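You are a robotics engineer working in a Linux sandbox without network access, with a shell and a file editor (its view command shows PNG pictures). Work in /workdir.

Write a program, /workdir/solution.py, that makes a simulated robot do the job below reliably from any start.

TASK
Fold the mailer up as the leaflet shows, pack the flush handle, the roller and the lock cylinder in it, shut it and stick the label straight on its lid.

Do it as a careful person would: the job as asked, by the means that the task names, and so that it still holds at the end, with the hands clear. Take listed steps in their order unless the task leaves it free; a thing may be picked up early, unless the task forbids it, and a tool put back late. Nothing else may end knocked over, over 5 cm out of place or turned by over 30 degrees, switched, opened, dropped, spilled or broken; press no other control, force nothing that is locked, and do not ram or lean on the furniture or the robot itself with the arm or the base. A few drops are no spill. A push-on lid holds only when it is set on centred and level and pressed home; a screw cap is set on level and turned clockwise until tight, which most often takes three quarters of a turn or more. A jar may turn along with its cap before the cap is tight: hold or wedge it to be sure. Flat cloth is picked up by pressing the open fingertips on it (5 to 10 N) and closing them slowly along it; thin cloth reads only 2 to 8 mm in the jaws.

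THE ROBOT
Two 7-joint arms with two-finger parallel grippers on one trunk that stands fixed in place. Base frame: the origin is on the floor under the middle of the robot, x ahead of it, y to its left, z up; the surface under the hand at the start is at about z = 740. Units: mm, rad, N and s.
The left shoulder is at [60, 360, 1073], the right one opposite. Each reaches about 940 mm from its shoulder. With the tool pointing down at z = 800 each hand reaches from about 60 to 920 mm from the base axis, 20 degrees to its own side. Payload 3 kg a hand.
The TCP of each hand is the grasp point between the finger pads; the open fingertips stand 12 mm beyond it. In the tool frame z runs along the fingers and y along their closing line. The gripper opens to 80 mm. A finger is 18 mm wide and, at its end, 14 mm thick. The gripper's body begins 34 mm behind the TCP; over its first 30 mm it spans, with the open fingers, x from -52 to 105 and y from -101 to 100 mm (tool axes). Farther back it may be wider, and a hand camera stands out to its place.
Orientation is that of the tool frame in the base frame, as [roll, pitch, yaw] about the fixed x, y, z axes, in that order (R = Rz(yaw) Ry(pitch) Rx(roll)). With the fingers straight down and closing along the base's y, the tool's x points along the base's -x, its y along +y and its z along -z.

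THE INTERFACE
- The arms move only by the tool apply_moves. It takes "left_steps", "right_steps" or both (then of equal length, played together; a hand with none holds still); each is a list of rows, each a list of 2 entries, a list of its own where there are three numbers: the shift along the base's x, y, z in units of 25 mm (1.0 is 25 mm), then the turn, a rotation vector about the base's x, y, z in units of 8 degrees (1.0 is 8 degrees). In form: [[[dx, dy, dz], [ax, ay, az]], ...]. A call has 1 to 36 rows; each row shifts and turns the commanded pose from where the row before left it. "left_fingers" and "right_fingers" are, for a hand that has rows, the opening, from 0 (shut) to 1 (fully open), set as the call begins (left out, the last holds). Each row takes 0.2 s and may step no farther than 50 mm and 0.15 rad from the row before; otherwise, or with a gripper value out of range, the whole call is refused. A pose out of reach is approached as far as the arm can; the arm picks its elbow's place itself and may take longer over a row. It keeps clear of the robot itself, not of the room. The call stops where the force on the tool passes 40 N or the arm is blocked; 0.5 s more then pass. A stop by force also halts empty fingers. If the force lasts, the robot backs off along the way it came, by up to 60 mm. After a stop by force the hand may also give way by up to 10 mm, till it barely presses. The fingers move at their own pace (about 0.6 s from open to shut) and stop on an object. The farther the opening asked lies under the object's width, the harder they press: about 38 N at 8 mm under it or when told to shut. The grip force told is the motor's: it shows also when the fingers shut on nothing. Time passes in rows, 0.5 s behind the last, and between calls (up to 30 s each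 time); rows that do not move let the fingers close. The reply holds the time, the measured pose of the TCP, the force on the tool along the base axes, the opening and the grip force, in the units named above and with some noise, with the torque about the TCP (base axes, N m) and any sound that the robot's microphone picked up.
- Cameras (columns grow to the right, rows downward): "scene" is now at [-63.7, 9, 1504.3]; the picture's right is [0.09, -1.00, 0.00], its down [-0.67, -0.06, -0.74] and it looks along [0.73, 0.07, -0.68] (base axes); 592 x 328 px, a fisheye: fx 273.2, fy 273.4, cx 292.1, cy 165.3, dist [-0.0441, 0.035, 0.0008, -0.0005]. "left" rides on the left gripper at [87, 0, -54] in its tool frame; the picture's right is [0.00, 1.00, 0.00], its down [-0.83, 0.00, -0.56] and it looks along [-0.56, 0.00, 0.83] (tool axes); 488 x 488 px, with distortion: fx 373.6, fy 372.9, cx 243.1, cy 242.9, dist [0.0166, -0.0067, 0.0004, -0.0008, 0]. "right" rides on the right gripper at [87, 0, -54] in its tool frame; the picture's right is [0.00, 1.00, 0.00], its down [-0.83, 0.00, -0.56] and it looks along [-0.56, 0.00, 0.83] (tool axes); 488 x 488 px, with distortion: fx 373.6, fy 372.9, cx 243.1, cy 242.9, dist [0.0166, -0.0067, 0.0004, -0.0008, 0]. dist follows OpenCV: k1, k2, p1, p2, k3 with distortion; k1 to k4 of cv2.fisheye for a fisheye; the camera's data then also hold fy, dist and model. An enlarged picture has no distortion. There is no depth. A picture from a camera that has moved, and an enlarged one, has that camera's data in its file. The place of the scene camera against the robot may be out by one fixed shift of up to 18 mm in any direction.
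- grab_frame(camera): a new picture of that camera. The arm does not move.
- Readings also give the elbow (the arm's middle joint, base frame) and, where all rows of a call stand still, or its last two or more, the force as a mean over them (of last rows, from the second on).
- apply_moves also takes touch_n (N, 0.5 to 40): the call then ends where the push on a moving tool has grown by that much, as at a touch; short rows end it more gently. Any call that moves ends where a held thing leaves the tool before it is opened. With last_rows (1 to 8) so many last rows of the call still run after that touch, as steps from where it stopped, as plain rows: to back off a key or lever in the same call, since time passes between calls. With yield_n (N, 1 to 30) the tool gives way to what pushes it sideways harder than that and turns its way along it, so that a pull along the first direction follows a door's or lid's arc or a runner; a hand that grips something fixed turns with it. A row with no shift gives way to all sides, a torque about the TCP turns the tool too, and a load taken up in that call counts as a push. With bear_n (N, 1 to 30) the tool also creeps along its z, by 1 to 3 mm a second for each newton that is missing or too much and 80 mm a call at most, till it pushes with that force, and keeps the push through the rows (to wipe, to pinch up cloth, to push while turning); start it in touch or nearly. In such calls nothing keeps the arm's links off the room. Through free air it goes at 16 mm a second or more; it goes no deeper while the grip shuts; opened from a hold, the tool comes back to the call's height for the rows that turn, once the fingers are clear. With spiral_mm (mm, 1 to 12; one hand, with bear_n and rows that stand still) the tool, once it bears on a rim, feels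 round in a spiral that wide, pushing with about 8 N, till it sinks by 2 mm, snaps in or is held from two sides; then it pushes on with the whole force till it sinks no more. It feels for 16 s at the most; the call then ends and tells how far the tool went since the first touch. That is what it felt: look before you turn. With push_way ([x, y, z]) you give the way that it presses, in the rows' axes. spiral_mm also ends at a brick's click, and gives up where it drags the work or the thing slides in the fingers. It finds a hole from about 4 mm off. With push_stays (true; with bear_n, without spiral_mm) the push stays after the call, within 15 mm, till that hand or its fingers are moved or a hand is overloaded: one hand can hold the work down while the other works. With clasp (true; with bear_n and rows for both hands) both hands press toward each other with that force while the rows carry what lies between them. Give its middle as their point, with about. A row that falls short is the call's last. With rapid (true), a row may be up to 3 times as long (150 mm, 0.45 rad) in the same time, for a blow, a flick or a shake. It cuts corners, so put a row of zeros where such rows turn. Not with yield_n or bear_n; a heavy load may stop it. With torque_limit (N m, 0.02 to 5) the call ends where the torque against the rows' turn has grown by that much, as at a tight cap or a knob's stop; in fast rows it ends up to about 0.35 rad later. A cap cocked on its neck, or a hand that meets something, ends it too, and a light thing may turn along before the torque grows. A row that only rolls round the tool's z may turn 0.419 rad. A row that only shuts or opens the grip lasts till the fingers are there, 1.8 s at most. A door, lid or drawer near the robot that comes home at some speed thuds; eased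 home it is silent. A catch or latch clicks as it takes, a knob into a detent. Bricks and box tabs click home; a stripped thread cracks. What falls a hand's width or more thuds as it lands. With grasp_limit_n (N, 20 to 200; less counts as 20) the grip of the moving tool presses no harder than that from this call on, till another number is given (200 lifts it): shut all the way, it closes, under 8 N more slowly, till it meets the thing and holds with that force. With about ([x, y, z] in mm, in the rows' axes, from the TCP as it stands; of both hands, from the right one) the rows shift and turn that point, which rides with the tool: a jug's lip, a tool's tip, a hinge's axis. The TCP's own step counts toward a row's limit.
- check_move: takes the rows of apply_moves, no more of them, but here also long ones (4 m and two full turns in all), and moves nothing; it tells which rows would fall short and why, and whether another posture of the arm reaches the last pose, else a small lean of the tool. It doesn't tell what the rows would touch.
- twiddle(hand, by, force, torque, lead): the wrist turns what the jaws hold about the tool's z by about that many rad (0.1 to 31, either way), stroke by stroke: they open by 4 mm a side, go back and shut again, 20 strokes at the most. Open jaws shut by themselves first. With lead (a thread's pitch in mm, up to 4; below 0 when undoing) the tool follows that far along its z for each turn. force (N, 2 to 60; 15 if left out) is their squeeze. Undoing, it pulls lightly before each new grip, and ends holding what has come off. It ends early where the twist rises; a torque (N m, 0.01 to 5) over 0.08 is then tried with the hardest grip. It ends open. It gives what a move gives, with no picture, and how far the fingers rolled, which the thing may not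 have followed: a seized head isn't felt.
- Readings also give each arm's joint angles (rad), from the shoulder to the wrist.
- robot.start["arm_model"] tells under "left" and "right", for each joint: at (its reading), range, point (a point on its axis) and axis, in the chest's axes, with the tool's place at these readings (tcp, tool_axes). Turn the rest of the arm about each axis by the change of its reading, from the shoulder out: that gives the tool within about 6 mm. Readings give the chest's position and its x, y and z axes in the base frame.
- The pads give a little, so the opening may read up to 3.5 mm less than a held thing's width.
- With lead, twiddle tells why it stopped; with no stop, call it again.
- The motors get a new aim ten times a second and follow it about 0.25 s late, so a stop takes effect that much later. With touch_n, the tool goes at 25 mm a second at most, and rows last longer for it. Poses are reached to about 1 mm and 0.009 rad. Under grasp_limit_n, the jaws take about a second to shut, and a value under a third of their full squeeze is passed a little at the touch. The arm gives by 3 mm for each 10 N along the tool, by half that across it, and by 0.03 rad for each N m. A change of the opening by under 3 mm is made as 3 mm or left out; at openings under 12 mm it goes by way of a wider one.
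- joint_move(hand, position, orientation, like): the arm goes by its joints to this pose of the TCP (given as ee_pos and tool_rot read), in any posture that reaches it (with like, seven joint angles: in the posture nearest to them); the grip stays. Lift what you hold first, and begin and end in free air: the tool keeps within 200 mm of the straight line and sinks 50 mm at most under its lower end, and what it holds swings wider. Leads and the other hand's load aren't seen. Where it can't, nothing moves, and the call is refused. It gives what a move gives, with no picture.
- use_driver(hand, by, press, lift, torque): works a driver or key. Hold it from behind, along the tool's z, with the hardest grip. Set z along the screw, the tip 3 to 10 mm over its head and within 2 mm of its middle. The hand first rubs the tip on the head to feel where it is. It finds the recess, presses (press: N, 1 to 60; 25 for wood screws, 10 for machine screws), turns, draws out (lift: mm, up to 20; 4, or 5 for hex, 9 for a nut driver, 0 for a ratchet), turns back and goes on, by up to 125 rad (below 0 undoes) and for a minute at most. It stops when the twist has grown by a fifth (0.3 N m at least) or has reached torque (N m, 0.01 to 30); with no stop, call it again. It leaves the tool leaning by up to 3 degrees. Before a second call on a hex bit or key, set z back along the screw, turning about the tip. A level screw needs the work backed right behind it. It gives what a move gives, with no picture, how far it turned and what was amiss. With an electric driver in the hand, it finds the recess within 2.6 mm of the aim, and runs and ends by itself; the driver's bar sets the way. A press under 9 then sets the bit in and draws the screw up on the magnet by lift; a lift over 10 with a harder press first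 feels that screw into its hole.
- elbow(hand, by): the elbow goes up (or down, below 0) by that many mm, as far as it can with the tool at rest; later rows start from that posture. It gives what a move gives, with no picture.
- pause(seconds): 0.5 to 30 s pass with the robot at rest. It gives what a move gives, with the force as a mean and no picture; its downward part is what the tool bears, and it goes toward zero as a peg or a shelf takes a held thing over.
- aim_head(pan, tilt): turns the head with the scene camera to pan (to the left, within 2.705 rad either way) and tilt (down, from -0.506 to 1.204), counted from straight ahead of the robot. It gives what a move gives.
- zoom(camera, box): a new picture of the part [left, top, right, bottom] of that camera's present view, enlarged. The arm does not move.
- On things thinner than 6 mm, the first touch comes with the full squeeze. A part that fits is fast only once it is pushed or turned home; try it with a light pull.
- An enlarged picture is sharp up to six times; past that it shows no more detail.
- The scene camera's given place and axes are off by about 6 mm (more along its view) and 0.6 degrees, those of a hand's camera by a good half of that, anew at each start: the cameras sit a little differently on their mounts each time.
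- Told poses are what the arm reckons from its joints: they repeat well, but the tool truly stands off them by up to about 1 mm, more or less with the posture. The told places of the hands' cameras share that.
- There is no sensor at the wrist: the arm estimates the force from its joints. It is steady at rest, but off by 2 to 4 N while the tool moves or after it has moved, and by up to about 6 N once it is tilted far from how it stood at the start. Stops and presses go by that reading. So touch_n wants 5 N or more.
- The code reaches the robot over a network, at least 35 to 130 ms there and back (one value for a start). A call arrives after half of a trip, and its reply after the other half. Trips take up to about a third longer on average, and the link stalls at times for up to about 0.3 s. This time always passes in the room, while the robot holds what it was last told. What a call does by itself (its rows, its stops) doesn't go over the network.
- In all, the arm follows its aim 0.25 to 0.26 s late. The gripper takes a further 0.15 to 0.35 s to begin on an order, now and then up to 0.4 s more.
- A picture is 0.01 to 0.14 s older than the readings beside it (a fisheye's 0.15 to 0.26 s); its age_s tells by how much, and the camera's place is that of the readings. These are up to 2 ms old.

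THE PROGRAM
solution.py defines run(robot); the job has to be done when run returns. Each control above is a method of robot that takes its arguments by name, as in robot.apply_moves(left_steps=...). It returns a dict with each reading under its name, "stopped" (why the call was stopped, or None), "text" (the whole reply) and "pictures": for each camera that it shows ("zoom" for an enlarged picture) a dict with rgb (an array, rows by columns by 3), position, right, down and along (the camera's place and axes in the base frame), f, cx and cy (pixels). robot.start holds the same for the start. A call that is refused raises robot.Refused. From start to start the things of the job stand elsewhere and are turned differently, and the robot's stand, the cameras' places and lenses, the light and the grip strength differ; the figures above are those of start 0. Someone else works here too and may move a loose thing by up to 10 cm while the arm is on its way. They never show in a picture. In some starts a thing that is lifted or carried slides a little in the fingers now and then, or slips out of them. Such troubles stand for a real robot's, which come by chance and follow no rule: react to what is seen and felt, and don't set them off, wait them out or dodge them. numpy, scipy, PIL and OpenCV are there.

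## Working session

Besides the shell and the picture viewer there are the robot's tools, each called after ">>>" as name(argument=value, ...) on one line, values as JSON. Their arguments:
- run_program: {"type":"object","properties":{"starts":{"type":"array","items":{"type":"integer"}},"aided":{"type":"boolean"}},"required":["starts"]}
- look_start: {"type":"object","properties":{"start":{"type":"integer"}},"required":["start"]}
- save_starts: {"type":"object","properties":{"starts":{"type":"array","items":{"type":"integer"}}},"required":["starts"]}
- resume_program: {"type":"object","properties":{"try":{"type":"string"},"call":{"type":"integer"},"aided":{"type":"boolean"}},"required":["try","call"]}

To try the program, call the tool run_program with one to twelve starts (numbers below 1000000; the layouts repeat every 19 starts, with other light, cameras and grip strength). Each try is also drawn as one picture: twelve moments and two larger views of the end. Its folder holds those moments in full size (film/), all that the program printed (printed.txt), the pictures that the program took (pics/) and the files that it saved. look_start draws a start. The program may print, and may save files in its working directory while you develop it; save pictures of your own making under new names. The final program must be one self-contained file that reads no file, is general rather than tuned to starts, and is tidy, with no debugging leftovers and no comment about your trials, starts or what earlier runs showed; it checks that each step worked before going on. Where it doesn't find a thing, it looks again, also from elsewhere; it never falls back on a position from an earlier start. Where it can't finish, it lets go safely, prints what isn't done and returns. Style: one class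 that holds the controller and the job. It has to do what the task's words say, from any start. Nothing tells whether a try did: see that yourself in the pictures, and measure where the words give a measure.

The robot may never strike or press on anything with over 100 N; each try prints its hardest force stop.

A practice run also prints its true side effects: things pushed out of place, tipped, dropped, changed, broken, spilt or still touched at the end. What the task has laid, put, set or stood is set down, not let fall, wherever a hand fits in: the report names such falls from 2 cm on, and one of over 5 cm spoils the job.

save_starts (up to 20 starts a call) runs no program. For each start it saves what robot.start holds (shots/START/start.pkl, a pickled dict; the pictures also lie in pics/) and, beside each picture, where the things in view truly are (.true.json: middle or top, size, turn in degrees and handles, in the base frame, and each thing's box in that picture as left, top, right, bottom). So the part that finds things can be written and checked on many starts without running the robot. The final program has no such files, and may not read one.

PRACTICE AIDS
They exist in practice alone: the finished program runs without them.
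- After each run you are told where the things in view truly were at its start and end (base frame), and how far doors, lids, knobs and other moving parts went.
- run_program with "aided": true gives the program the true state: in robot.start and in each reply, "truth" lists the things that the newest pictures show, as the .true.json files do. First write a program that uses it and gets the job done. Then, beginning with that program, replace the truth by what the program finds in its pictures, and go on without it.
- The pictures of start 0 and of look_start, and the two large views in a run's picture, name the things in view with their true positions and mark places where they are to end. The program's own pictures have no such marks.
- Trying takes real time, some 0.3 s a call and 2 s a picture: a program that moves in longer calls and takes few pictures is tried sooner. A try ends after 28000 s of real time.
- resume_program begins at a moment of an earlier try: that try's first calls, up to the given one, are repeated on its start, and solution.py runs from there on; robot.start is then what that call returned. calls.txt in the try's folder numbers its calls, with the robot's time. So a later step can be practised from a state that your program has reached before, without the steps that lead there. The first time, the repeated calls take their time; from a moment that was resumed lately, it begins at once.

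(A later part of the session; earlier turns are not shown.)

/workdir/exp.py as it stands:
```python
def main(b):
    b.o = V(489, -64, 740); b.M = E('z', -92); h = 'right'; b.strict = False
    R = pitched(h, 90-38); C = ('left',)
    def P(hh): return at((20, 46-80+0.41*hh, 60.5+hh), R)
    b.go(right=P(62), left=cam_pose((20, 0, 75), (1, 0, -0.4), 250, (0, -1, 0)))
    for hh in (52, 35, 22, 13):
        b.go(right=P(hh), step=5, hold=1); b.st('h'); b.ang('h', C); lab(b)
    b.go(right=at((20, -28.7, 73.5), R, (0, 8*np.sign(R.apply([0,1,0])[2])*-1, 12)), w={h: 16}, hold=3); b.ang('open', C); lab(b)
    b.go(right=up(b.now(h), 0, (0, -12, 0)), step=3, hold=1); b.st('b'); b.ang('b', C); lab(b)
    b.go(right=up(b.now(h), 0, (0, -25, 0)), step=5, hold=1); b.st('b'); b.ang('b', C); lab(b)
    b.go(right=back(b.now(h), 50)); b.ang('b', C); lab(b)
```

View /workdir/v/lay.png

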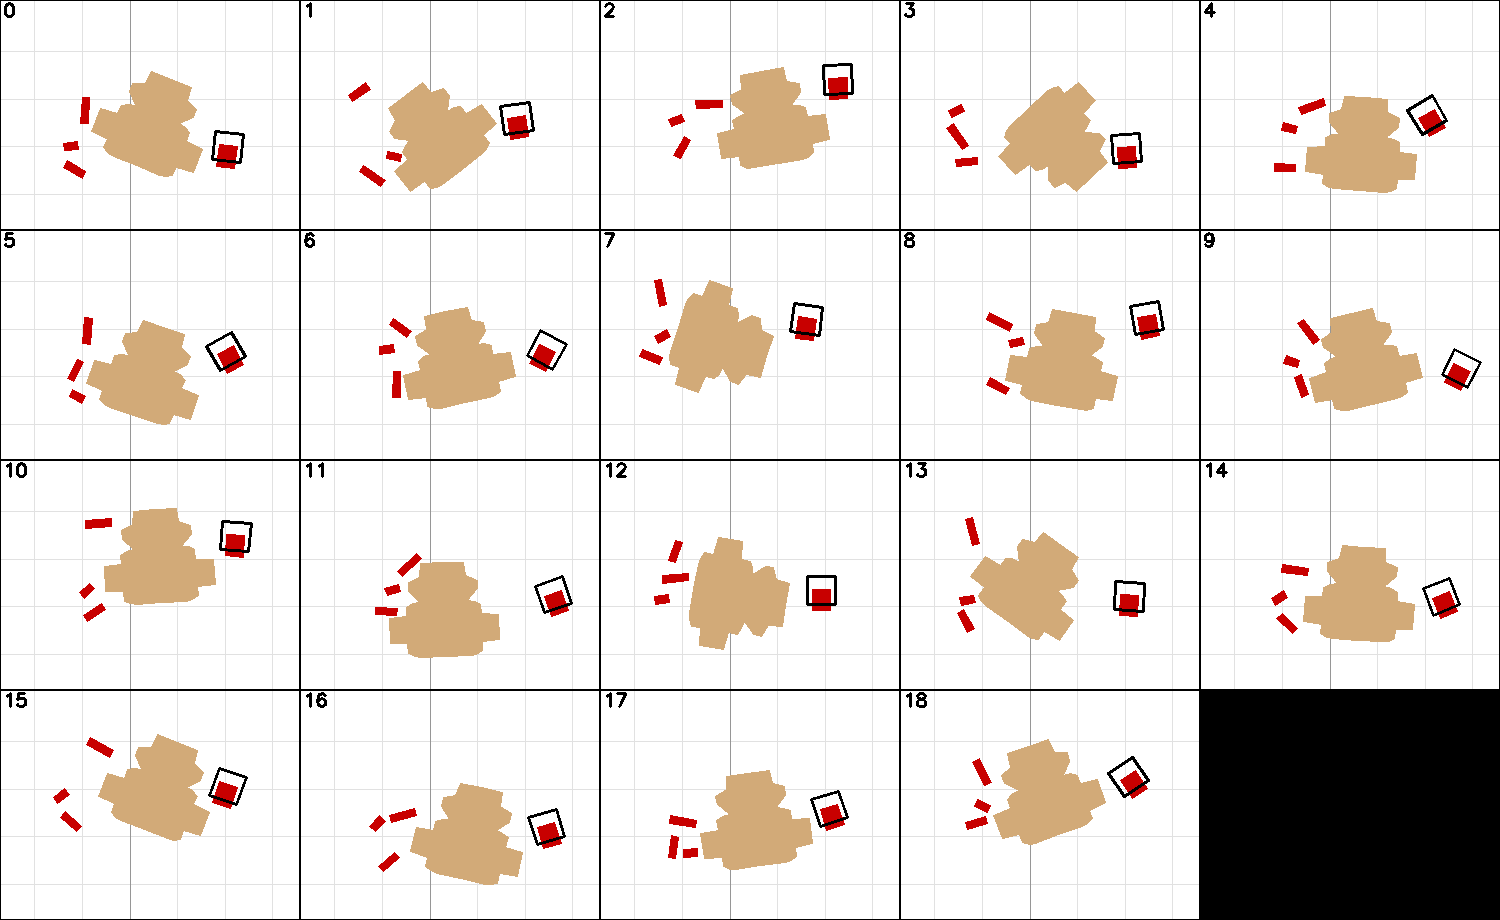

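```bash
cd /workdir && ls && wc lib1.py exp.py model.py
```

```text
dev.py
exp.py
lib0.py
lib1.py
model.py
mont.py
o1.txt
o2.txt
opt1.py
pics
runs
shots
solution.py
start0
t.py
t1.py
v
  371  2917 22722 lib1.py
   11    96   756 exp.py
   72   663  4600 model.py
  454  3676 28078 total
```

```bash
cd /workdir && cat lib1.py
```

```text
import numpy as np, cv2
from scipy.spatial.transform import Rotation as Rot
np.set_printoptions(precision=1, suppress=True, linewidth=200)
def E(s, a): return Rot.from_euler(s, a, degrees=True)
def V(*a): return np.array(a, float)
def sd(a): return np.sin(np.radians(a))
def cd(a): return np.cos(np.radians(a))
def axes(z, x):
    z = np.array(z, float); z /= np.linalg.norm(z)
    x = np.array(x, float); x -= z*(x@z); x /= np.linalg.norm(x)
    return Rot.from_matrix(np.stack([x, np.cross(z, x), z], 1))
HANDS = ('left', 'right'); SG = {'left': -1, 'right': 1}; OTHER = {'left': 'right', 'right': 'left'}
RX = axes([0, 0, -1], [0, -1, 0])      # closing along mailer x, camera to the front; tool y = -x
def at(p, R, off=(0, 0, 12)): return (np.array(p, float)-R.apply(np.array(off, float)), R)
def about(pose, c, R): return (np.array(c, float)+R.apply(pose[0]-np.array(c, float)), R*pose[1])
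def up(pose, dz=0, d=(0, 0, 0)): return (pose[0]+V(0, 0, dz)+np.array(d, float), pose[1])
def back(pose, d): return (pose[0]-pose[1].apply([0, 0, d]), pose[1])
class Abort(Exception): pass
def run(robot):
    b = Bot(robot)
    try: main(b)
    except Abort: print('ABORT'); b.ang('end')
class Bot:
    strict = True
    def __init__(s, robot):
        s.robot = robot; s.r = robot.start; s.n = 0; s.A = {}
        s.cmd = {h: s.meas(h) for h in HANDS}; s.T = {}; s.upd(s.r)
    def meas(s, h): return np.array(s.r[h+'_ee_pos']), Rot.from_euler('xyz', s.r[h+'_tool_rot'])
    def upd(s, r):
        for t in r.get('truth') or []: s.T[t['name']] = t
    def frame(s, look=True):
        if look: s.ang('frame')
        m = s.T['mailer']; s.o = V(m['centre'][0], m['centre'][1], 740); s.M = E('z', m['yaw'])
    def W(s, p): return s.o+s.M.apply(p[0]), s.M*p[1]
    def L(s, p): return s.M.inv().apply(p[0]-s.o), s.M.inv()*p[1]
    def now(s, h): return s.L(s.cmd[h])
    def go(s, step=40, turn=0.13, hold=0, w=None, **kw):
        paths = {h: kw.pop(h) for h in HANDS if h in kw}
        paths = {h: [s.W(p) for p in ([q] if isinstance(q, tuple) else q)] for h, q in paths.items()}
        for h in HANDS:
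            if h not in paths: paths[h] = [s.cmd[h]]
        n = max(len(q) for q in paths.values())
        for q in paths.values(): q += [q[-1]]*(n-len(q))
        cur = dict(s.cmd); poses = {h: [] for h in paths}
        for i in range(n):
            k = 1
            for h, q in paths.items():
                k = max(k, int(np.ceil(np.linalg.norm(q[i][0]-cur[h][0])/step)), int(np.ceil((q[i][1]*cur[h][1].inv()).magnitude()/turn)))
            for h, q in paths.items():
                rv = (q[i][1]*cur[h][1].inv()).as_rotvec()
                for j in range(1, k+1): poses[h].append((cur[h][0]+(q[i][0]-cur[h][0])*j/k, Rot.from_rotvec(rv*j/k)*cur[h][1]))
                cur[h] = q[i]
        for h in poses: poses[h] += [poses[h][-1]]*hold
        for a in range(0, len(poses[h]), 36):
            args = dict(kw)
            for h in poses:
                rows = []; c = s.cmd[h]
                for p in poses[h][a:a+36]:
                    rows.append([((p[0]-c[0])/25).tolist(), (np.degrees((p[1]*c[1].inv()).as_rotvec())/8).tolist()]); c = p
                args[h+'_steps'] = rows; s.cmd[h] = c
                if w and h in w and a == 0: args[h+'_fingers'] = w[h]/80
            s.r = r = s.robot.apply_moves(**args); s.n += 1
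            extra = [l for l in r['text'].split('\n') if 'reach' in l or 'sound' in l or 'click' in l or 'heard' in l]
            err = max(np.linalg.norm(s.meas(h)[0]-s.cmd[h][0]) for h in HANDS)
            short = any('reach' in l for l in extra) or err > 12
            if extra or r['stopped'] or short: s.st('call %d' % s.n, ' '.join(extra)[:400])
            if r['stopped'] or short:
                s.cmd = {h: s.meas(h) for h in HANDS}
                if s.strict: raise Abort()
                return False
        return True
    def st(s, tag, more=''):
        f = s.M.inv().apply
        print(tag, ' | '.join('%s p%s e%s F%s o%.1f' % (h[0], s.L(s.meas(h))[0].round(), f(s.meas(h)[0]-s.cmd[h][0]), f(s.r[h+'_force']), s.r[h+'_opening']) for h in HANDS), s.r['stopped'] or '', more)
    def ang(s, tag, cams=('scene',)):
        T = {}
        for c in cams:
            r = s.robot.grab_frame(camera=c); s.upd(r); s.n += 1
            T.update({t['name']: t for t in r['truth']})
        def short(n): return n[7:].replace('left ', 'L').replace('right ', 'R').replace('wall top', 'top').replace(' wall', '').replace('lid wing', 'wing').replace(' flap', '').replace('front ear', 'fe').replace('back ear', 'be')
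        out = ' '.join('%s=%d' % (short(n), round(t['now'])) for n, t in T.items() if 'now' in t and n.startswith('mailer') and abs(t['now']-s.A.get(n, 0)) >= 1.5 and not s.A.update({n: t['now']}))
        m = T.get('mailer'); loc = ''
        if m and hasattr(s, 'o'): loc = '@%s yaw%+.1f tilt%s' % (s.M.inv().apply(V(*m['centre'])-s.o), (m['yaw']-s.M.as_euler('zyx', degrees=True)[0]+180) % 360-180, m['tilt'])
        print('  [%d] %s: %s %s' % (s.n, tag, out, loc))
def both(f, pts): return {h: [f(h, *p) for p in pts] for h in HANDS}
def squeeze(b, xh, L, y, top, w=20, tilt=0, lean=0, dbg=False):
    """fold two opposite flaps"""
    def P(h, x, z, t=0):
        s = SG[h]; R = E('y', s*tilt*np.clip((t-45)/45, 0, 1))*E('x', -lean)*RX
        return at([s*x, y, z+4], R, (-5*np.sign(lean), s*(w/2+14), 8))
    b.go(**both(P, [(xh+L+8, 130)]), w={h: w for h in HANDS})
    b.go(**both(P, [(xh+L+8, 12)]))
    b.go(**both(P, [(xh+L+7, 0.7), (xh+L-4.2, 0.7)]), step=3, hold=1)
    if dbg: b.st('squeeze')
    b.go(**both(P, [(xh+L-4.7, 10), (xh+L-7, 19)]), step=2.5)
    if dbg: b.ang('20')
    def arc(t):
        if t <= 90: return (xh+L*cd(t)+1.5*sd(t)-1, 1.5+L*sd(t)-6-6*max(0, t-60)/30, t)
        return (xh+(L-12)*cd(t)+1.5*sd(t), 1.5+(L-12)*sd(t)-1.5*cd(t), t)
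    b.go(**both(P, [arc(t) for t in range(35, 91, 5)]), step=6)
    if dbg: b.ang('90')
    ts = list(np.linspace(90, top, 8))
    b.go(**both(P, [arc(t) for t in ts[1:]]), step=8, hold=50)
    if dbg: b.ang('top')
    b.go(**both(P, [arc(t) for t in np.linspace(top, 100, 5)[1:]]+[(arc(100)[0]+6, 75, 90), (xh+20, 120, 90)]), step=12)
def handle(h, lean=0, z=42, y=0): return (V(SG[h]*175.5, y, z), E('x', -lean)*RX)
def rock(b, deg=62, to=None):
    G = {h: handle(h, 38, 42, 25) for h in HANDS}
    b.go(**{h: back(G[h], 45) for h in HANDS}, w={h: 36 for h in HANDS})
    b.go(**G, step=20)
    b.go(hold=2, w={h: 0 for h in HANDS})
    if to:
        b.go(**{h: up(G[h], 4) for h in HANDS})
        b.o = V(to[0], to[1], 740); b.M = E('z', to[2])
        b.go(**{h: up(G[h], 4) for h in HANDS}, step=20, turn=0.05); b.go(**G)
    def P(h, a): return up(about(G[h], (0, -56.5, 1.5), E('x', a)), -0.5*min(1, a/20))
    ts = np.linspace(0, deg, 10)
    b.go(**both(P, [(a,) for a in ts[1:]]), hold=50); b.st('rock'); b.ang('rock')
    b.go(**both(P, [(a,) for a in ts[-2::-1]]), hold=1)
    b.go(hold=2, w={h: 30 for h in HANDS})
    b.go(**{h: up(G[h], 70) for h in HANDS}, step=20)
HF = V(0, -56.5, 1.5)
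def park(h): return (V(SG[h]*260, -20, 190), RX)
def front_wall(b, h='right', top=126, cam=1, d=18):
    s = SG[h]
    def P(f, out=0, dz=0):
        u = V(0, -cd(f), sd(f))
        return at(HF+V(s*35, 0, dz)+(58.5-d+out)*u, axes(-u, (s*cam, 0, 0)))
    b.go(**{h: P(55, 50, 20), OTHER[h]: park(OTHER[h])}, w={h: 36})
    b.go(**{h: [P(55, 30), P(55, 0)]}, step=12)
    b.go(hold=4, w={h: 0}); b.st('hook'); b.ang('hook')
    b.go(**{h: [P(f) for f in np.linspace(58, top, 12)[1:]]}, hold=120); b.st('top'); b.ang('top', (OTHER[h],))
    b.go(**{h: [P(f) for f in np.linspace(top, 76, 8)[1:]]}, hold=1)
    b.go(hold=2, w={h: 30})
    b.go(**{h: P(76, 70)}, step=20)
def grip_handle(b, h, tilt=12):
    G = about(handle(h), (SG[h]*175.2, 0, 2), E('y', SG[h]*tilt))
    b.go(**{h: back(G, 60)}, w={h: 44}); b.go(**{h: G}, step=20); b.go(hold=2, w={h: 0})
def let_go(b, h, w=30, d=60):
    b.go(hold=2, w={h: w}); b.go(**{h: back(b.now(h), d)}, step=20)
def front_ear(b, h, f, top=138):
    s = SG[h]; u = V(0, -cd(f), sd(f)); n = V(0, sd(f), cd(f))
    def P(a, out=0):
        e = cd(a)*V(s, 0, 0)+sd(a)*n
        return at(HF+V(s*104.8, 0, 0)+39*e+(27+out)*u, axes(-u, -e))
    b.go(**{h: P(0, 75)}, w={h: 36}); b.go(**{h: P(0)}, step=20); b.go(hold=2, w={h: 0}); b.st('ear')
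    b.go(**{h: [P(a) for a in np.linspace(0, top, 20)[1:]]}, hold=60); b.st('top'); b.ang('top')
    b.go(**{h: [P(a) for a in np.linspace(top, 80, 9)[1:]]})
    let_go(b, h, 24, 70)
HB = V(0, 56.5, 1.5)
def ear_pose(h, f, a, t, s_, beta, dz=0):
    s = SG[h]; u = V(0, cd(f), sd(f)); n = V(0, -sd(f), cd(f)); e = cd(a)*V(s, 0, 0)+sd(a)*n
    return (HB+V(s*104.8, 0, dz)+t*u+s_*e, axes(-(cd(beta)*u+sd(beta)*e), -sd(beta)*u+cd(beta)*e))
def raise_back(b, h='left', a=86):
    def P(f): return ear_pose(h, f, a, 27, 38, 44, -1.5*min(1, f/20))
    b.go(**{h: back(P(0), 70), OTHER[h]: park(OTHER[h])}, w={h: 36}); b.go(**{h: P(0)}, step=20); b.go(hold=2, w={h: 0}); b.st('ear')
    b.go(**{h: [P(f) for f in np.linspace(0, 58, 9)[1:]]}, hold=40); b.st('top'); b.ang('top')
    b.go(**{h: [P(f) for f in np.linspace(58, 33, 5)[1:]]})
    let_go(b, h, 30, 70)
def hold_back(b, f0, h='left', a=86, a1=68):
    def P(f):
        k = np.clip((f-f0)/(90-f0), 0, 1)
        return ear_pose(h, f, a+(a1-a)*k, 35, 43, 10, -5*min(1, 3*k))
    b.go(**{h: back(P(f0), 60)}, w={h: 36}); b.go(**{h: P(f0)}, step=20); b.go(hold=2, w={h: 0}); b.st('ear')
    b.go(**{h: [P(f) for f in np.linspace(f0, 90, 9)[1:]]}, hold=2); b.st('top'); b.ang('top')
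def start_outer(b, h, top=36):
    s = SG[h]
    def P(t): return up(handle(h), d=(s*(66*(cd(t)-1)-3*min(1, t/15)), 0, 66*sd(t)))
    b.go(**{h: back(P(0), 60)}, w={h: 44}); b.go(**{h: P(0)}, step=20); b.go(hold=2, w={h: 0})
    b.go(**{h: [P(t) for t in np.linspace(0, top, 8)[1:]]}, hold=20); b.st('outer'); b.ang('outer')
    b.go(**{h: [P(t) for t in np.linspace(top, 18, 4)[1:]]})
    let_go(b, h, 50, 60)
def roll(b, h, t0=16, y=-8):
    s = SG[h]
    def O(x, z, tilt, w): return at((s*x, y, z), E('y', s*tilt)*RX, (0, -s*w/2, 12))
    T = 38
    def A(t, w=80):
        if t < 90-T: return O(108.3+66*cd(t)+2*cd(T)-10*sd(T), 1.5+66*sd(t)-2*sd(T)-10*cd(T), T, w)
        r = 56-5*(t-52)/38
        return O(108.3+r*cd(t)+1.5*sd(t), 1.5+r*sd(t)-1.5*cd(t), T, w)
    s0 = O(182, 11, T, 80)
    b.go(**{h: back(up(s0, 10), 70)}, w={h: 80}); b.go(**{h: [back(up(s0, 5), 20), s0]}, step=15); b.st('in'); b.ang('in')
    b.go(**{h: [A(t) for t in np.linspace(t0+2, 75, 10)]}, step=8); b.st('75'); b.ang('75')
    b.go(**{h: A(72, 52)}, w={h: 52}, hold=2)
    b.go(**{h: [A(80, 52), A(90, 52)]}, step=6); b.st('90'); b.ang('90')
    b.go(**{h: [O(109.8, 52, 15, 52), O(109.8, 40, 4, 52)]}, step=6, turn=0.08); b.st('down'); b.ang('down')
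    for w, z, t in ((42, 32, 2), (32, 28, 0), (22, 26, 0), (14, 26, 0)):
        b.go(**{h: O(109.8, z, t, w)}, w={h: w}, hold=2)
    b.st('14'); b.ang('14')
    b.go(**{h: O(109.8, 26, 0, 10)}, w={h: 0}, hold=4); b.st('shut'); b.ang('shut')
def handle_at(h, t, psi, r=40.5, lean=0, y=0):
    s = SG[h]
    x = 108.3+59*cd(t)+6.9*cd(t+6)+r*cd(psi); z = 1.5+59*sd(t)+6.9*sd(t+6)+r*sd(psi)
    return (V(s*x, y, z), E('y', s*(90-psi))*E('x', -lean)*RX)
def lift_outer(b, h, psi0=78, top=50, psi1=102):
    def P(t): return up(handle_at(h, t, psi0+(psi1-psi0)*t/top), d=(-SG[h]*2*min(1, t/15), 0, 0))
    b.go(**{h: [P(t) for t in np.linspace(0, top, 9)[1:]]}, hold=20); b.st('outer'); b.ang('outer')
    b.go(**{h: [handle_at(h, t, psi1) for t in np.linspace(top, 27, 4)[1:]]})
    let_go(b, h, 50, 60)
def push_front(b, h='right', top=158, lean=0):
    o = OTHER[h]; R = E('x', lean)*RX
    def H(z, y=285): return at((0, y, z), RX)
    def P(f, out=0, dz=0):
        u = V(0, -cd(f), sd(f)); n = V(0, sd(f), cd(f)); m = V(0, cd(lean), sd(lean)); a = V(0, sd(lean), -cd(lean))
        c = HF+58.5*u-1.5*n-4*m+10*a if f < 90-lean else HF+48.5*u-5.5*n
        return at(c-out*m+V(0, 0, dz), R, (-5, 0, 8))
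    b.go(**{o: [up(H(110, 200), d=(SG[o]*180, 0, 0)), H(110, 294), H(110, 294)], h: [up(P(46, 14, 90), d=(SG[h]*200, 0, 0))]*2+[P(46, 14, 90)]}, w={o: 50, h: 50})
    b.go(**{o: H(14, 294), h: P(46, 14)}, step=25); b.go(**{o: [H(0.3, 294), H(0.3, 283)]}, step=4, hold=1); b.st('hold')
    b.go(**{h: [P(f) for f in np.linspace(46, 70, 5)]}, step=6, hold=2); b.st('70'); b.ang('70'); b.go(**{h: [P(f) for f in np.linspace(76, 100, 5)]}, step=6, hold=2); b.st('100'); b.ang('100')
    b.go(**{h: [P(f) for f in np.linspace(100, top, 10)[1:]]}, step=6, hold=100); b.st('top'); b.ang('top')
    b.go(**{h: [P(f) for f in np.linspace(top, 85, 8)[1:]]+[P(85, 6, 50)]}, step=12)
    b.go(**{o: [H(3, 290), H(110, 290)], h: [up(b.now(h), 50), park(h)]}, step=20)
def back_wall(b, h='left', a=86):
    def P(f): return ear_pose(h, f, a, 27, 38, 44, -1.5*min(1, f/20))
    b.go(**{h: back(P(0), 70)}, w={h: 36}); b.go(**{h: P(0)}, step=20); b.go(hold=2, w={h: 0})
    b.go(**{h: [P(f) for f in np.linspace(0, 58, 9)[1:]]}, hold=40)
    b.go(**{h: [P(f) for f in np.linspace(58, 33, 5)[1:]]})
    let_go(b, h, 30, 70)
    hold_back(b, 29)
def roll(b, h, t0=25, y=-8):
    s = SG[h]
    def O(x, z, tilt, w): return at((s*x, y, z), E('y', s*tilt)*RX, (0, -s*w/2, 12))
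    T = 38
    def A(t, w=80):
        if t < 90-T: return O(108.3+66*cd(t)+2*cd(T)-10*sd(T), 1.5+66*sd(t)-2*sd(T)-10*cd(T), T, w)
        r = 56-5*(t-52)/38
        return O(108.3+r*cd(t)+1.5*sd(t), 1.5+r*sd(t)-1.5*cd(t), T, w)
    s0 = O(182, 11, T, 80)
    b.go(**{h: back(up(s0, 10), 70)}, w={h: 80}); b.go(**{h: [back(up(s0, 5), 20), s0]}, step=15)
    b.go(**{h: [A(t) for t in np.linspace(t0+2, 90, 12)]}, step=8); b.st('90'); b.ang('90')
    b.go(**{h: [O(109.8, 52, 15, 80), O(109.8, 44, 2, 80)]}, step=6, turn=0.08); b.st('down'); b.ang('down')
    b.go(**{h: [O(109.8, 36, 0, 80), O(109.8, 28, 0, 80)]}, step=6, turn=0.08); b.st('down'); b.ang('down')
    for w in (64, 50, 38, 28, 20, 13):
        b.go(**{h: O(109.8, 28, 0, w)}, w={h: w}, hold=5); b.st('w%d' % w); b.ang('w')
    b.go(**{h: O(109.8, 28, 0, 10)}, w={h: 0}, hold=8); b.st('shut'); b.ang('shut')
def chk(b, **paths):
    import re
    args = {}
    n = max(len(q) for q in paths.values())
    for h, q in paths.items():
        c = b.cmd[h]; rows = []
        for p in list(q)+[q[-1]]*(n-len(q)):
            p = b.W(p); rows.append([((p[0]-c[0])/25).tolist(), (np.degrees((p[1]*c[1].inv()).as_rotvec())/8).tolist()]); c = p
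        args[h+'_steps'] = rows
    r = b.robot.check_move(**args)
    out = []
    for h in HANDS:
        t = r.get(h+' hand would fall short')
        if t:
            m = re.search(r'row (\d+): (.*?); short by ([\d.]+)', str(t))
            out.append(h[0]+(':%s %s %s' % (m[1], m[2].replace('the arm ', '').replace('would meet the ', '')[:14], m[3]) if m else str(t)[:80]))
    return ' '.join(out) or 'ok'
def RY(h, cam=1): return axes([0, 0, -1], [-SG[h]*cam, 0, 0])   # closing along y, camera inward
def fear_pose(h, f, a, t, s_, beta, dz=0):
    s = SG[h]; u = V(0, -cd(f), sd(f)); n = V(0, sd(f), cd(f)); e = cd(a)*V(s, 0, 0)+sd(a)*n
    return (HF+V(s*104.8, 0, dz)+t*u+s_*e, axes(-(cd(beta)*u+sd(beta)*e), -sd(beta)*u+cd(beta)*e))
def crank(b, h, f0, top=145, A=-96):
    def P(f, a): return fear_pose(h, f, a, 44, 34, 23, -1 if f > f0+5 else 0)
    way = [(82, -10), (87, -25), (90, -45), (92, -65), (96, -80), (105, A)]
    b.go(**{h: back(P(f0, 0), 70)}, w={h: 36}); b.go(**{h: P(f0, 0)}, step=20); b.go(hold=2, w={h: 0}); b.st('ear')
    b.go(**{h: [P(*p) for p in way]}, hold=2); b.st('rev'); b.ang('rev')
    b.go(**{h: [P(f, A) for f in np.linspace(105, top, 8)[1:]]}, hold=80); b.st('top'); b.ang('top')
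    b.go(**{h: [P(f, A) for f in np.linspace(top, 105, 8)[1:]]+[P(*p) for p in way[-2:0:-1]]+[P(85, 0), P(85, 20), P(85, 0)]}, hold=2)
    let_go(b, h, 30, 70)
ZR = [[[0, 0, 0], [0, 0, 0]]]
def heard(r): return ' '.join(l for l in r['text'].split('\n') if 'heard' in l)
def roll(b, h, t0=25, y=-8):
    s = SG[h]
    def O(x, z, tilt, w): return at((s*x, y, z), E('y', s*tilt)*RX, (0, -s*w/2, 12))
    T = 38
    def A(t, w=80):
        if t < 90-T: return O(108.3+66*cd(t)+2*cd(T)-10*sd(T), 1.5+66*sd(t)-2*sd(T)-10*cd(T), T, w)
        r = 56-5*(t-52)/38
        return O(108.3+r*cd(t)+1.5*sd(t), 1.5+r*sd(t)-1.5*cd(t), T, w)
    s0 = O(182, 11, T, 80)
    b.go(**{h: back(up(s0, 10), 70)}, w={h: 80}); b.go(**{h: [back(up(s0, 5), 20), s0]}, step=15)
    b.go(**{h: [A(t) for t in np.linspace(t0+2, 90, 12)]}, step=8); b.st('90'); b.ang('90')
    b.go(**{h: O(110.8, 52, 38, 44)}, w={h: 44}, step=6, hold=2)
    b.go(**{h: [O(110.8, 52, 15, 44), O(110.8, 46, 0, 44)]}, step=6, turn=0.08); b.st('down'); b.ang('down')
    b.strict = False
    for w, z in ((37, 38), (30, 31), (23, 27), (17, 25), (12, 24)):
        b.go(**{h: O(110.3, z, 0, w)}, w={h: w}, hold=2)
    b.st('12'); b.ang('12')
    seat(b, h)
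def seat(b, h):
    for n, w in ((20, 12), (20, 0), (26, 10), (30, 0), (30, 13))+((20, 0), (26, 10), (30, 0), (30, 13))*2:
        b.r = r = b.robot.apply_moves(**{h+'_steps': ZR*10, h+'_fingers': w/80}, bear_n=n, push_stays=True); b.n += 1
        print('bear', n, w, 'o%.1f' % r[h+'_opening'], r[h+'_ee_pos'][2], heard(r), r['stopped'] or '')
        if 'click' in heard(r): break
    b.cmd[h] = b.meas(h)
    b.go(**{h: up(b.now(h), 8)}, w={h: 24}, hold=2); b.strict = True
def front_hold(h, x=68, z=50, lean=30): return (V(SG[h]*x, -57.5, z), E('y', SG[h]*lean)*RY(h, -1))
HL = V(0, 56.5, 60.5)
def on_lid(lam, pose):
    R = E('x', 90+lam); return (HL+R.apply(pose[0]), R*pose[1])
def tuck_pose(h, lam, tau, x=35, r=36, beta=20):
    s = SG[h]; u = V(0, cd(tau), sd(tau)); e = V(s, 0, 0)
    return on_lid(lam, (V(s*x, 109.5, 0)+r*u, axes(-(cd(beta)*u+sd(beta)*e), -sd(beta)*u+cd(beta)*e)))
def wing_pose(h, lam, a, T=55, r=40, y=58, yaw=0):
    s = SG[h]; k = np.clip((a-(90-T)-0)/(90+T-10-(90-T)), 0, 1)
    R = E('z', s*yaw)*E('y', s*T)*RX
    # upper tip corner touches until the wing is square to the fingers, then the lower one
    side = 14*(1-2*np.clip((a-(180-T-15))/25, 0, 1))
    return on_lid(lam, at((s*(97+r*cd(a)+1.5*sd(a)), y, r*sd(a)-1.5*cd(a)), R, (0, s*side, 12)))
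def fold_tuck(b, h, lam=-92, tau=115):
    def P(l, t): return tuck_pose(h, l, t)
    b.go(**{h: back(P(0, 0), 50)}, w={h: 40}); b.go(**{h: P(0, 0)}, step=20); b.go(hold=2, w={h: 0}); b.st('tuck')
    for k in range(3):
        b.go(**{h: [P(lam*f, tau*f) for f in np.linspace(k/3, (k+1)/3, 5)[1:]]}); b.st('t'); b.ang('t', ('scene', h))
    b.go(hold=50)
    b.go(**{h: [P(lam+38*f, tau-47*f) for f in np.linspace(0, 1, 5)[1:]]}, hold=1); b.st('ret')
    let_go(b, h, 30, 60); b.ang('rest', ('scene', h))
def fold_wing(b, h, lam, top=150):
    s = SG[h]
    def P(a, r=40): return wing_pose(h, lam, a, 45, r, yaw=10)
    b.go(**{h: [back(P(-12, 70), 80), back(P(-12, 70), 10), P(-12, 42)]}, w={h: 0}, step=20); b.st('under')
    for a0, a1 in ((0, 40), (50, 90), (100, top)):
        b.go(**{h: [P(a) for a in np.linspace(a0, a1, 6)]}, step=8); b.st('w'); b.ang('w')
    b.go(hold=50)
    b.go(**{h: [P(a) for a in np.linspace(top, 75, 6)[1:]]}); b.go(**{h: back(b.now(h), 70)}); b.ang('rest')
def pick(b, name, lengthwise=False, g=0, tip=5):
    t = b.T[name]; a = V(cd(t['yaw']), sd(t['yaw']), 0)
    x = np.cross(a, [0, 0, 1]) if lengthwise else a
    if x@V(-1, 1, 0) < 0: x = -x
    G = b.L(at(V(t['centre'][0], t['centre'][1], 740+tip)+g*x, axes([0, 0, -1], x)))
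    b.go(left=up(G, 170), w={'left': 80 if lengthwise else 56}); b.go(left=up(G, 25)); b.go(left=G, step=12); b.go(hold=3, w={'left': 0})
    b.go(left=up(G, 170)); b.st('picked')
def place(b, G, w):
    b.go(left=up(G, 150)); b.go(left=up(G, 20)); b.go(left=G, step=8, hold=1); b.st('place')
    b.go(hold=3, w={'left': w}); print(heard(b.r)); b.go(left=up(G, 150))
def pick(b, name, lengthwise=False, g=0, tip=5):
    t = b.T[name]; a = V(cd(t['yaw']), sd(t['yaw']), 0)
    x = np.cross(a, [0, 0, 1]) if lengthwise else a
    if x@V(-1, 1, 0) < 0: x = -x
    G = b.L(at(V(t['centre'][0], t['centre'][1], 740+tip)+g*x, axes([0, 0, -1], x)))
    b.go(left=up(G, 215), w={'left': 80 if lengthwise else 56}); b.go(left=up(G, 25)); b.go(left=G, step=12); b.go(hold=3, w={'left': 0})
    b.go(left=up(G, 215))
def place(b, G, w):
    b.go(left=up(G, 200)); b.go(left=up(G, 20)); b.go(left=G, step=8, hold=1); b.st('place')
    b.go(hold=3, w={'left': w}); print(heard(b.r)); b.go(left=up(G, 200))
def lid_pt(lam, Y, Z, x=0): return HL+E('x', 90+lam).apply([x, Y, Z])
def pitched(h, pitch, lean=0): return E('x', pitch)*E('y', SG[h]*lean)*RY(h, -1)
def raise_lid(b, h, lam, top=5, x=45):
    s = SG[h]; R = pitched(h, -30, 12); f = R.apply([0, 1, 0])[1] < 0
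    def P(l, off=0):
        ins = 8 if l < -30 else 0
        return at(lid_pt(l, 109.5-8+ins, -1.5-off, s*x), R, (0, 14 if f else -14, 12-ins))
    b.go(**{h: back(P(lam, 14), 80)}, w={h: 0}); b.go(**{h: P(lam, 14)}, step=20); b.st('behind')
    b.go(**{h: [P(l) for l in np.linspace(lam, top, 12)]}, step=10, hold=40); b.st('up'); b.ang('up')
    b.go(**{h: [P(l) for l in np.linspace(top, top-32, 4)[1:]]}); b.go(**{h: back(b.now(h), 70)}); b.ang('rest')
def straddle(h, lam, tau, w, r=36, x=20, lo=-40):
    Y, Z = 109.5+r*cd(tau)+1.5*sd(tau), r*sd(tau)-1.5*cd(tau)
    R = pitched(h, max(lo, lam+np.degrees(np.arcsin((Z+1.5)/w))-90)); f = R.apply([0, 1, 0])[1] < 0
    return at(lid_pt(lam, Y, Z, SG[h]*x), R, (0, w/2 if f else -w/2, 12))
def shut(b, h, lam, tau):
    def P(*a, **k): return straddle(h, *a, **k)
    C = ('scene', OTHER[h])
    b.go(**{h: back(P(lam, tau-10, 66), 60)}, w={h: 66}); b.go(**{h: P(lam, tau-10, 66)}, step=20)
    b.go(**{h: [P(lam+(12-lam)*f, tau+(100-tau)*f, 66) for f in np.linspace(0, 1, 7)]}, step=8, hold=1); b.st('grip'); b.ang('grip', C)
    b.go(**{h: [P(l, 100, 66) for l in np.linspace(12, 30, 5)[1:]]}, step=8, hold=1); b.st('30'); b.ang('30', C)
    b.go(**{h: [P(l, 100, 66) for l in np.linspace(30, 50, 5)[1:]]}, step=8, hold=1); b.st('50'); b.ang('50', C)
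    b.strict = False
    b.go(**{h: P(50, 112, 58.5)}, w={h: 58.5}, hold=3); b.st('sq'); b.ang('sq', C)
    b.go(**{h: [P(l, 112, 58.5) for l in np.linspace(50, 60, 4)[1:]]}, step=8, hold=1); b.st('60'); b.ang('60', C)
    b.go(**{h: [P(l, 112, 58.5) for l in np.linspace(60, 67, 3)[1:]]}, step=8, hold=1); b.st('67'); b.ang('67', C)
def cam_pose(target, dirn, dist, upv):
    d = np.array(dirn, float); d /= np.linalg.norm(d)
    Rt = axes(d, upv)*axes([-0.56, 0, 0.83], [0.83, 0, 0.56]).inv()
    return (np.array(target, float)-dist*d-Rt.apply([87, 0, -54]), Rt)
def lab(b):
    t = b.T['label']; print('   label', b.M.inv().apply(V(*t['centre'])-b.o), t['yaw'], t['tilt'], t['size'], t['foot_top_z'])
```

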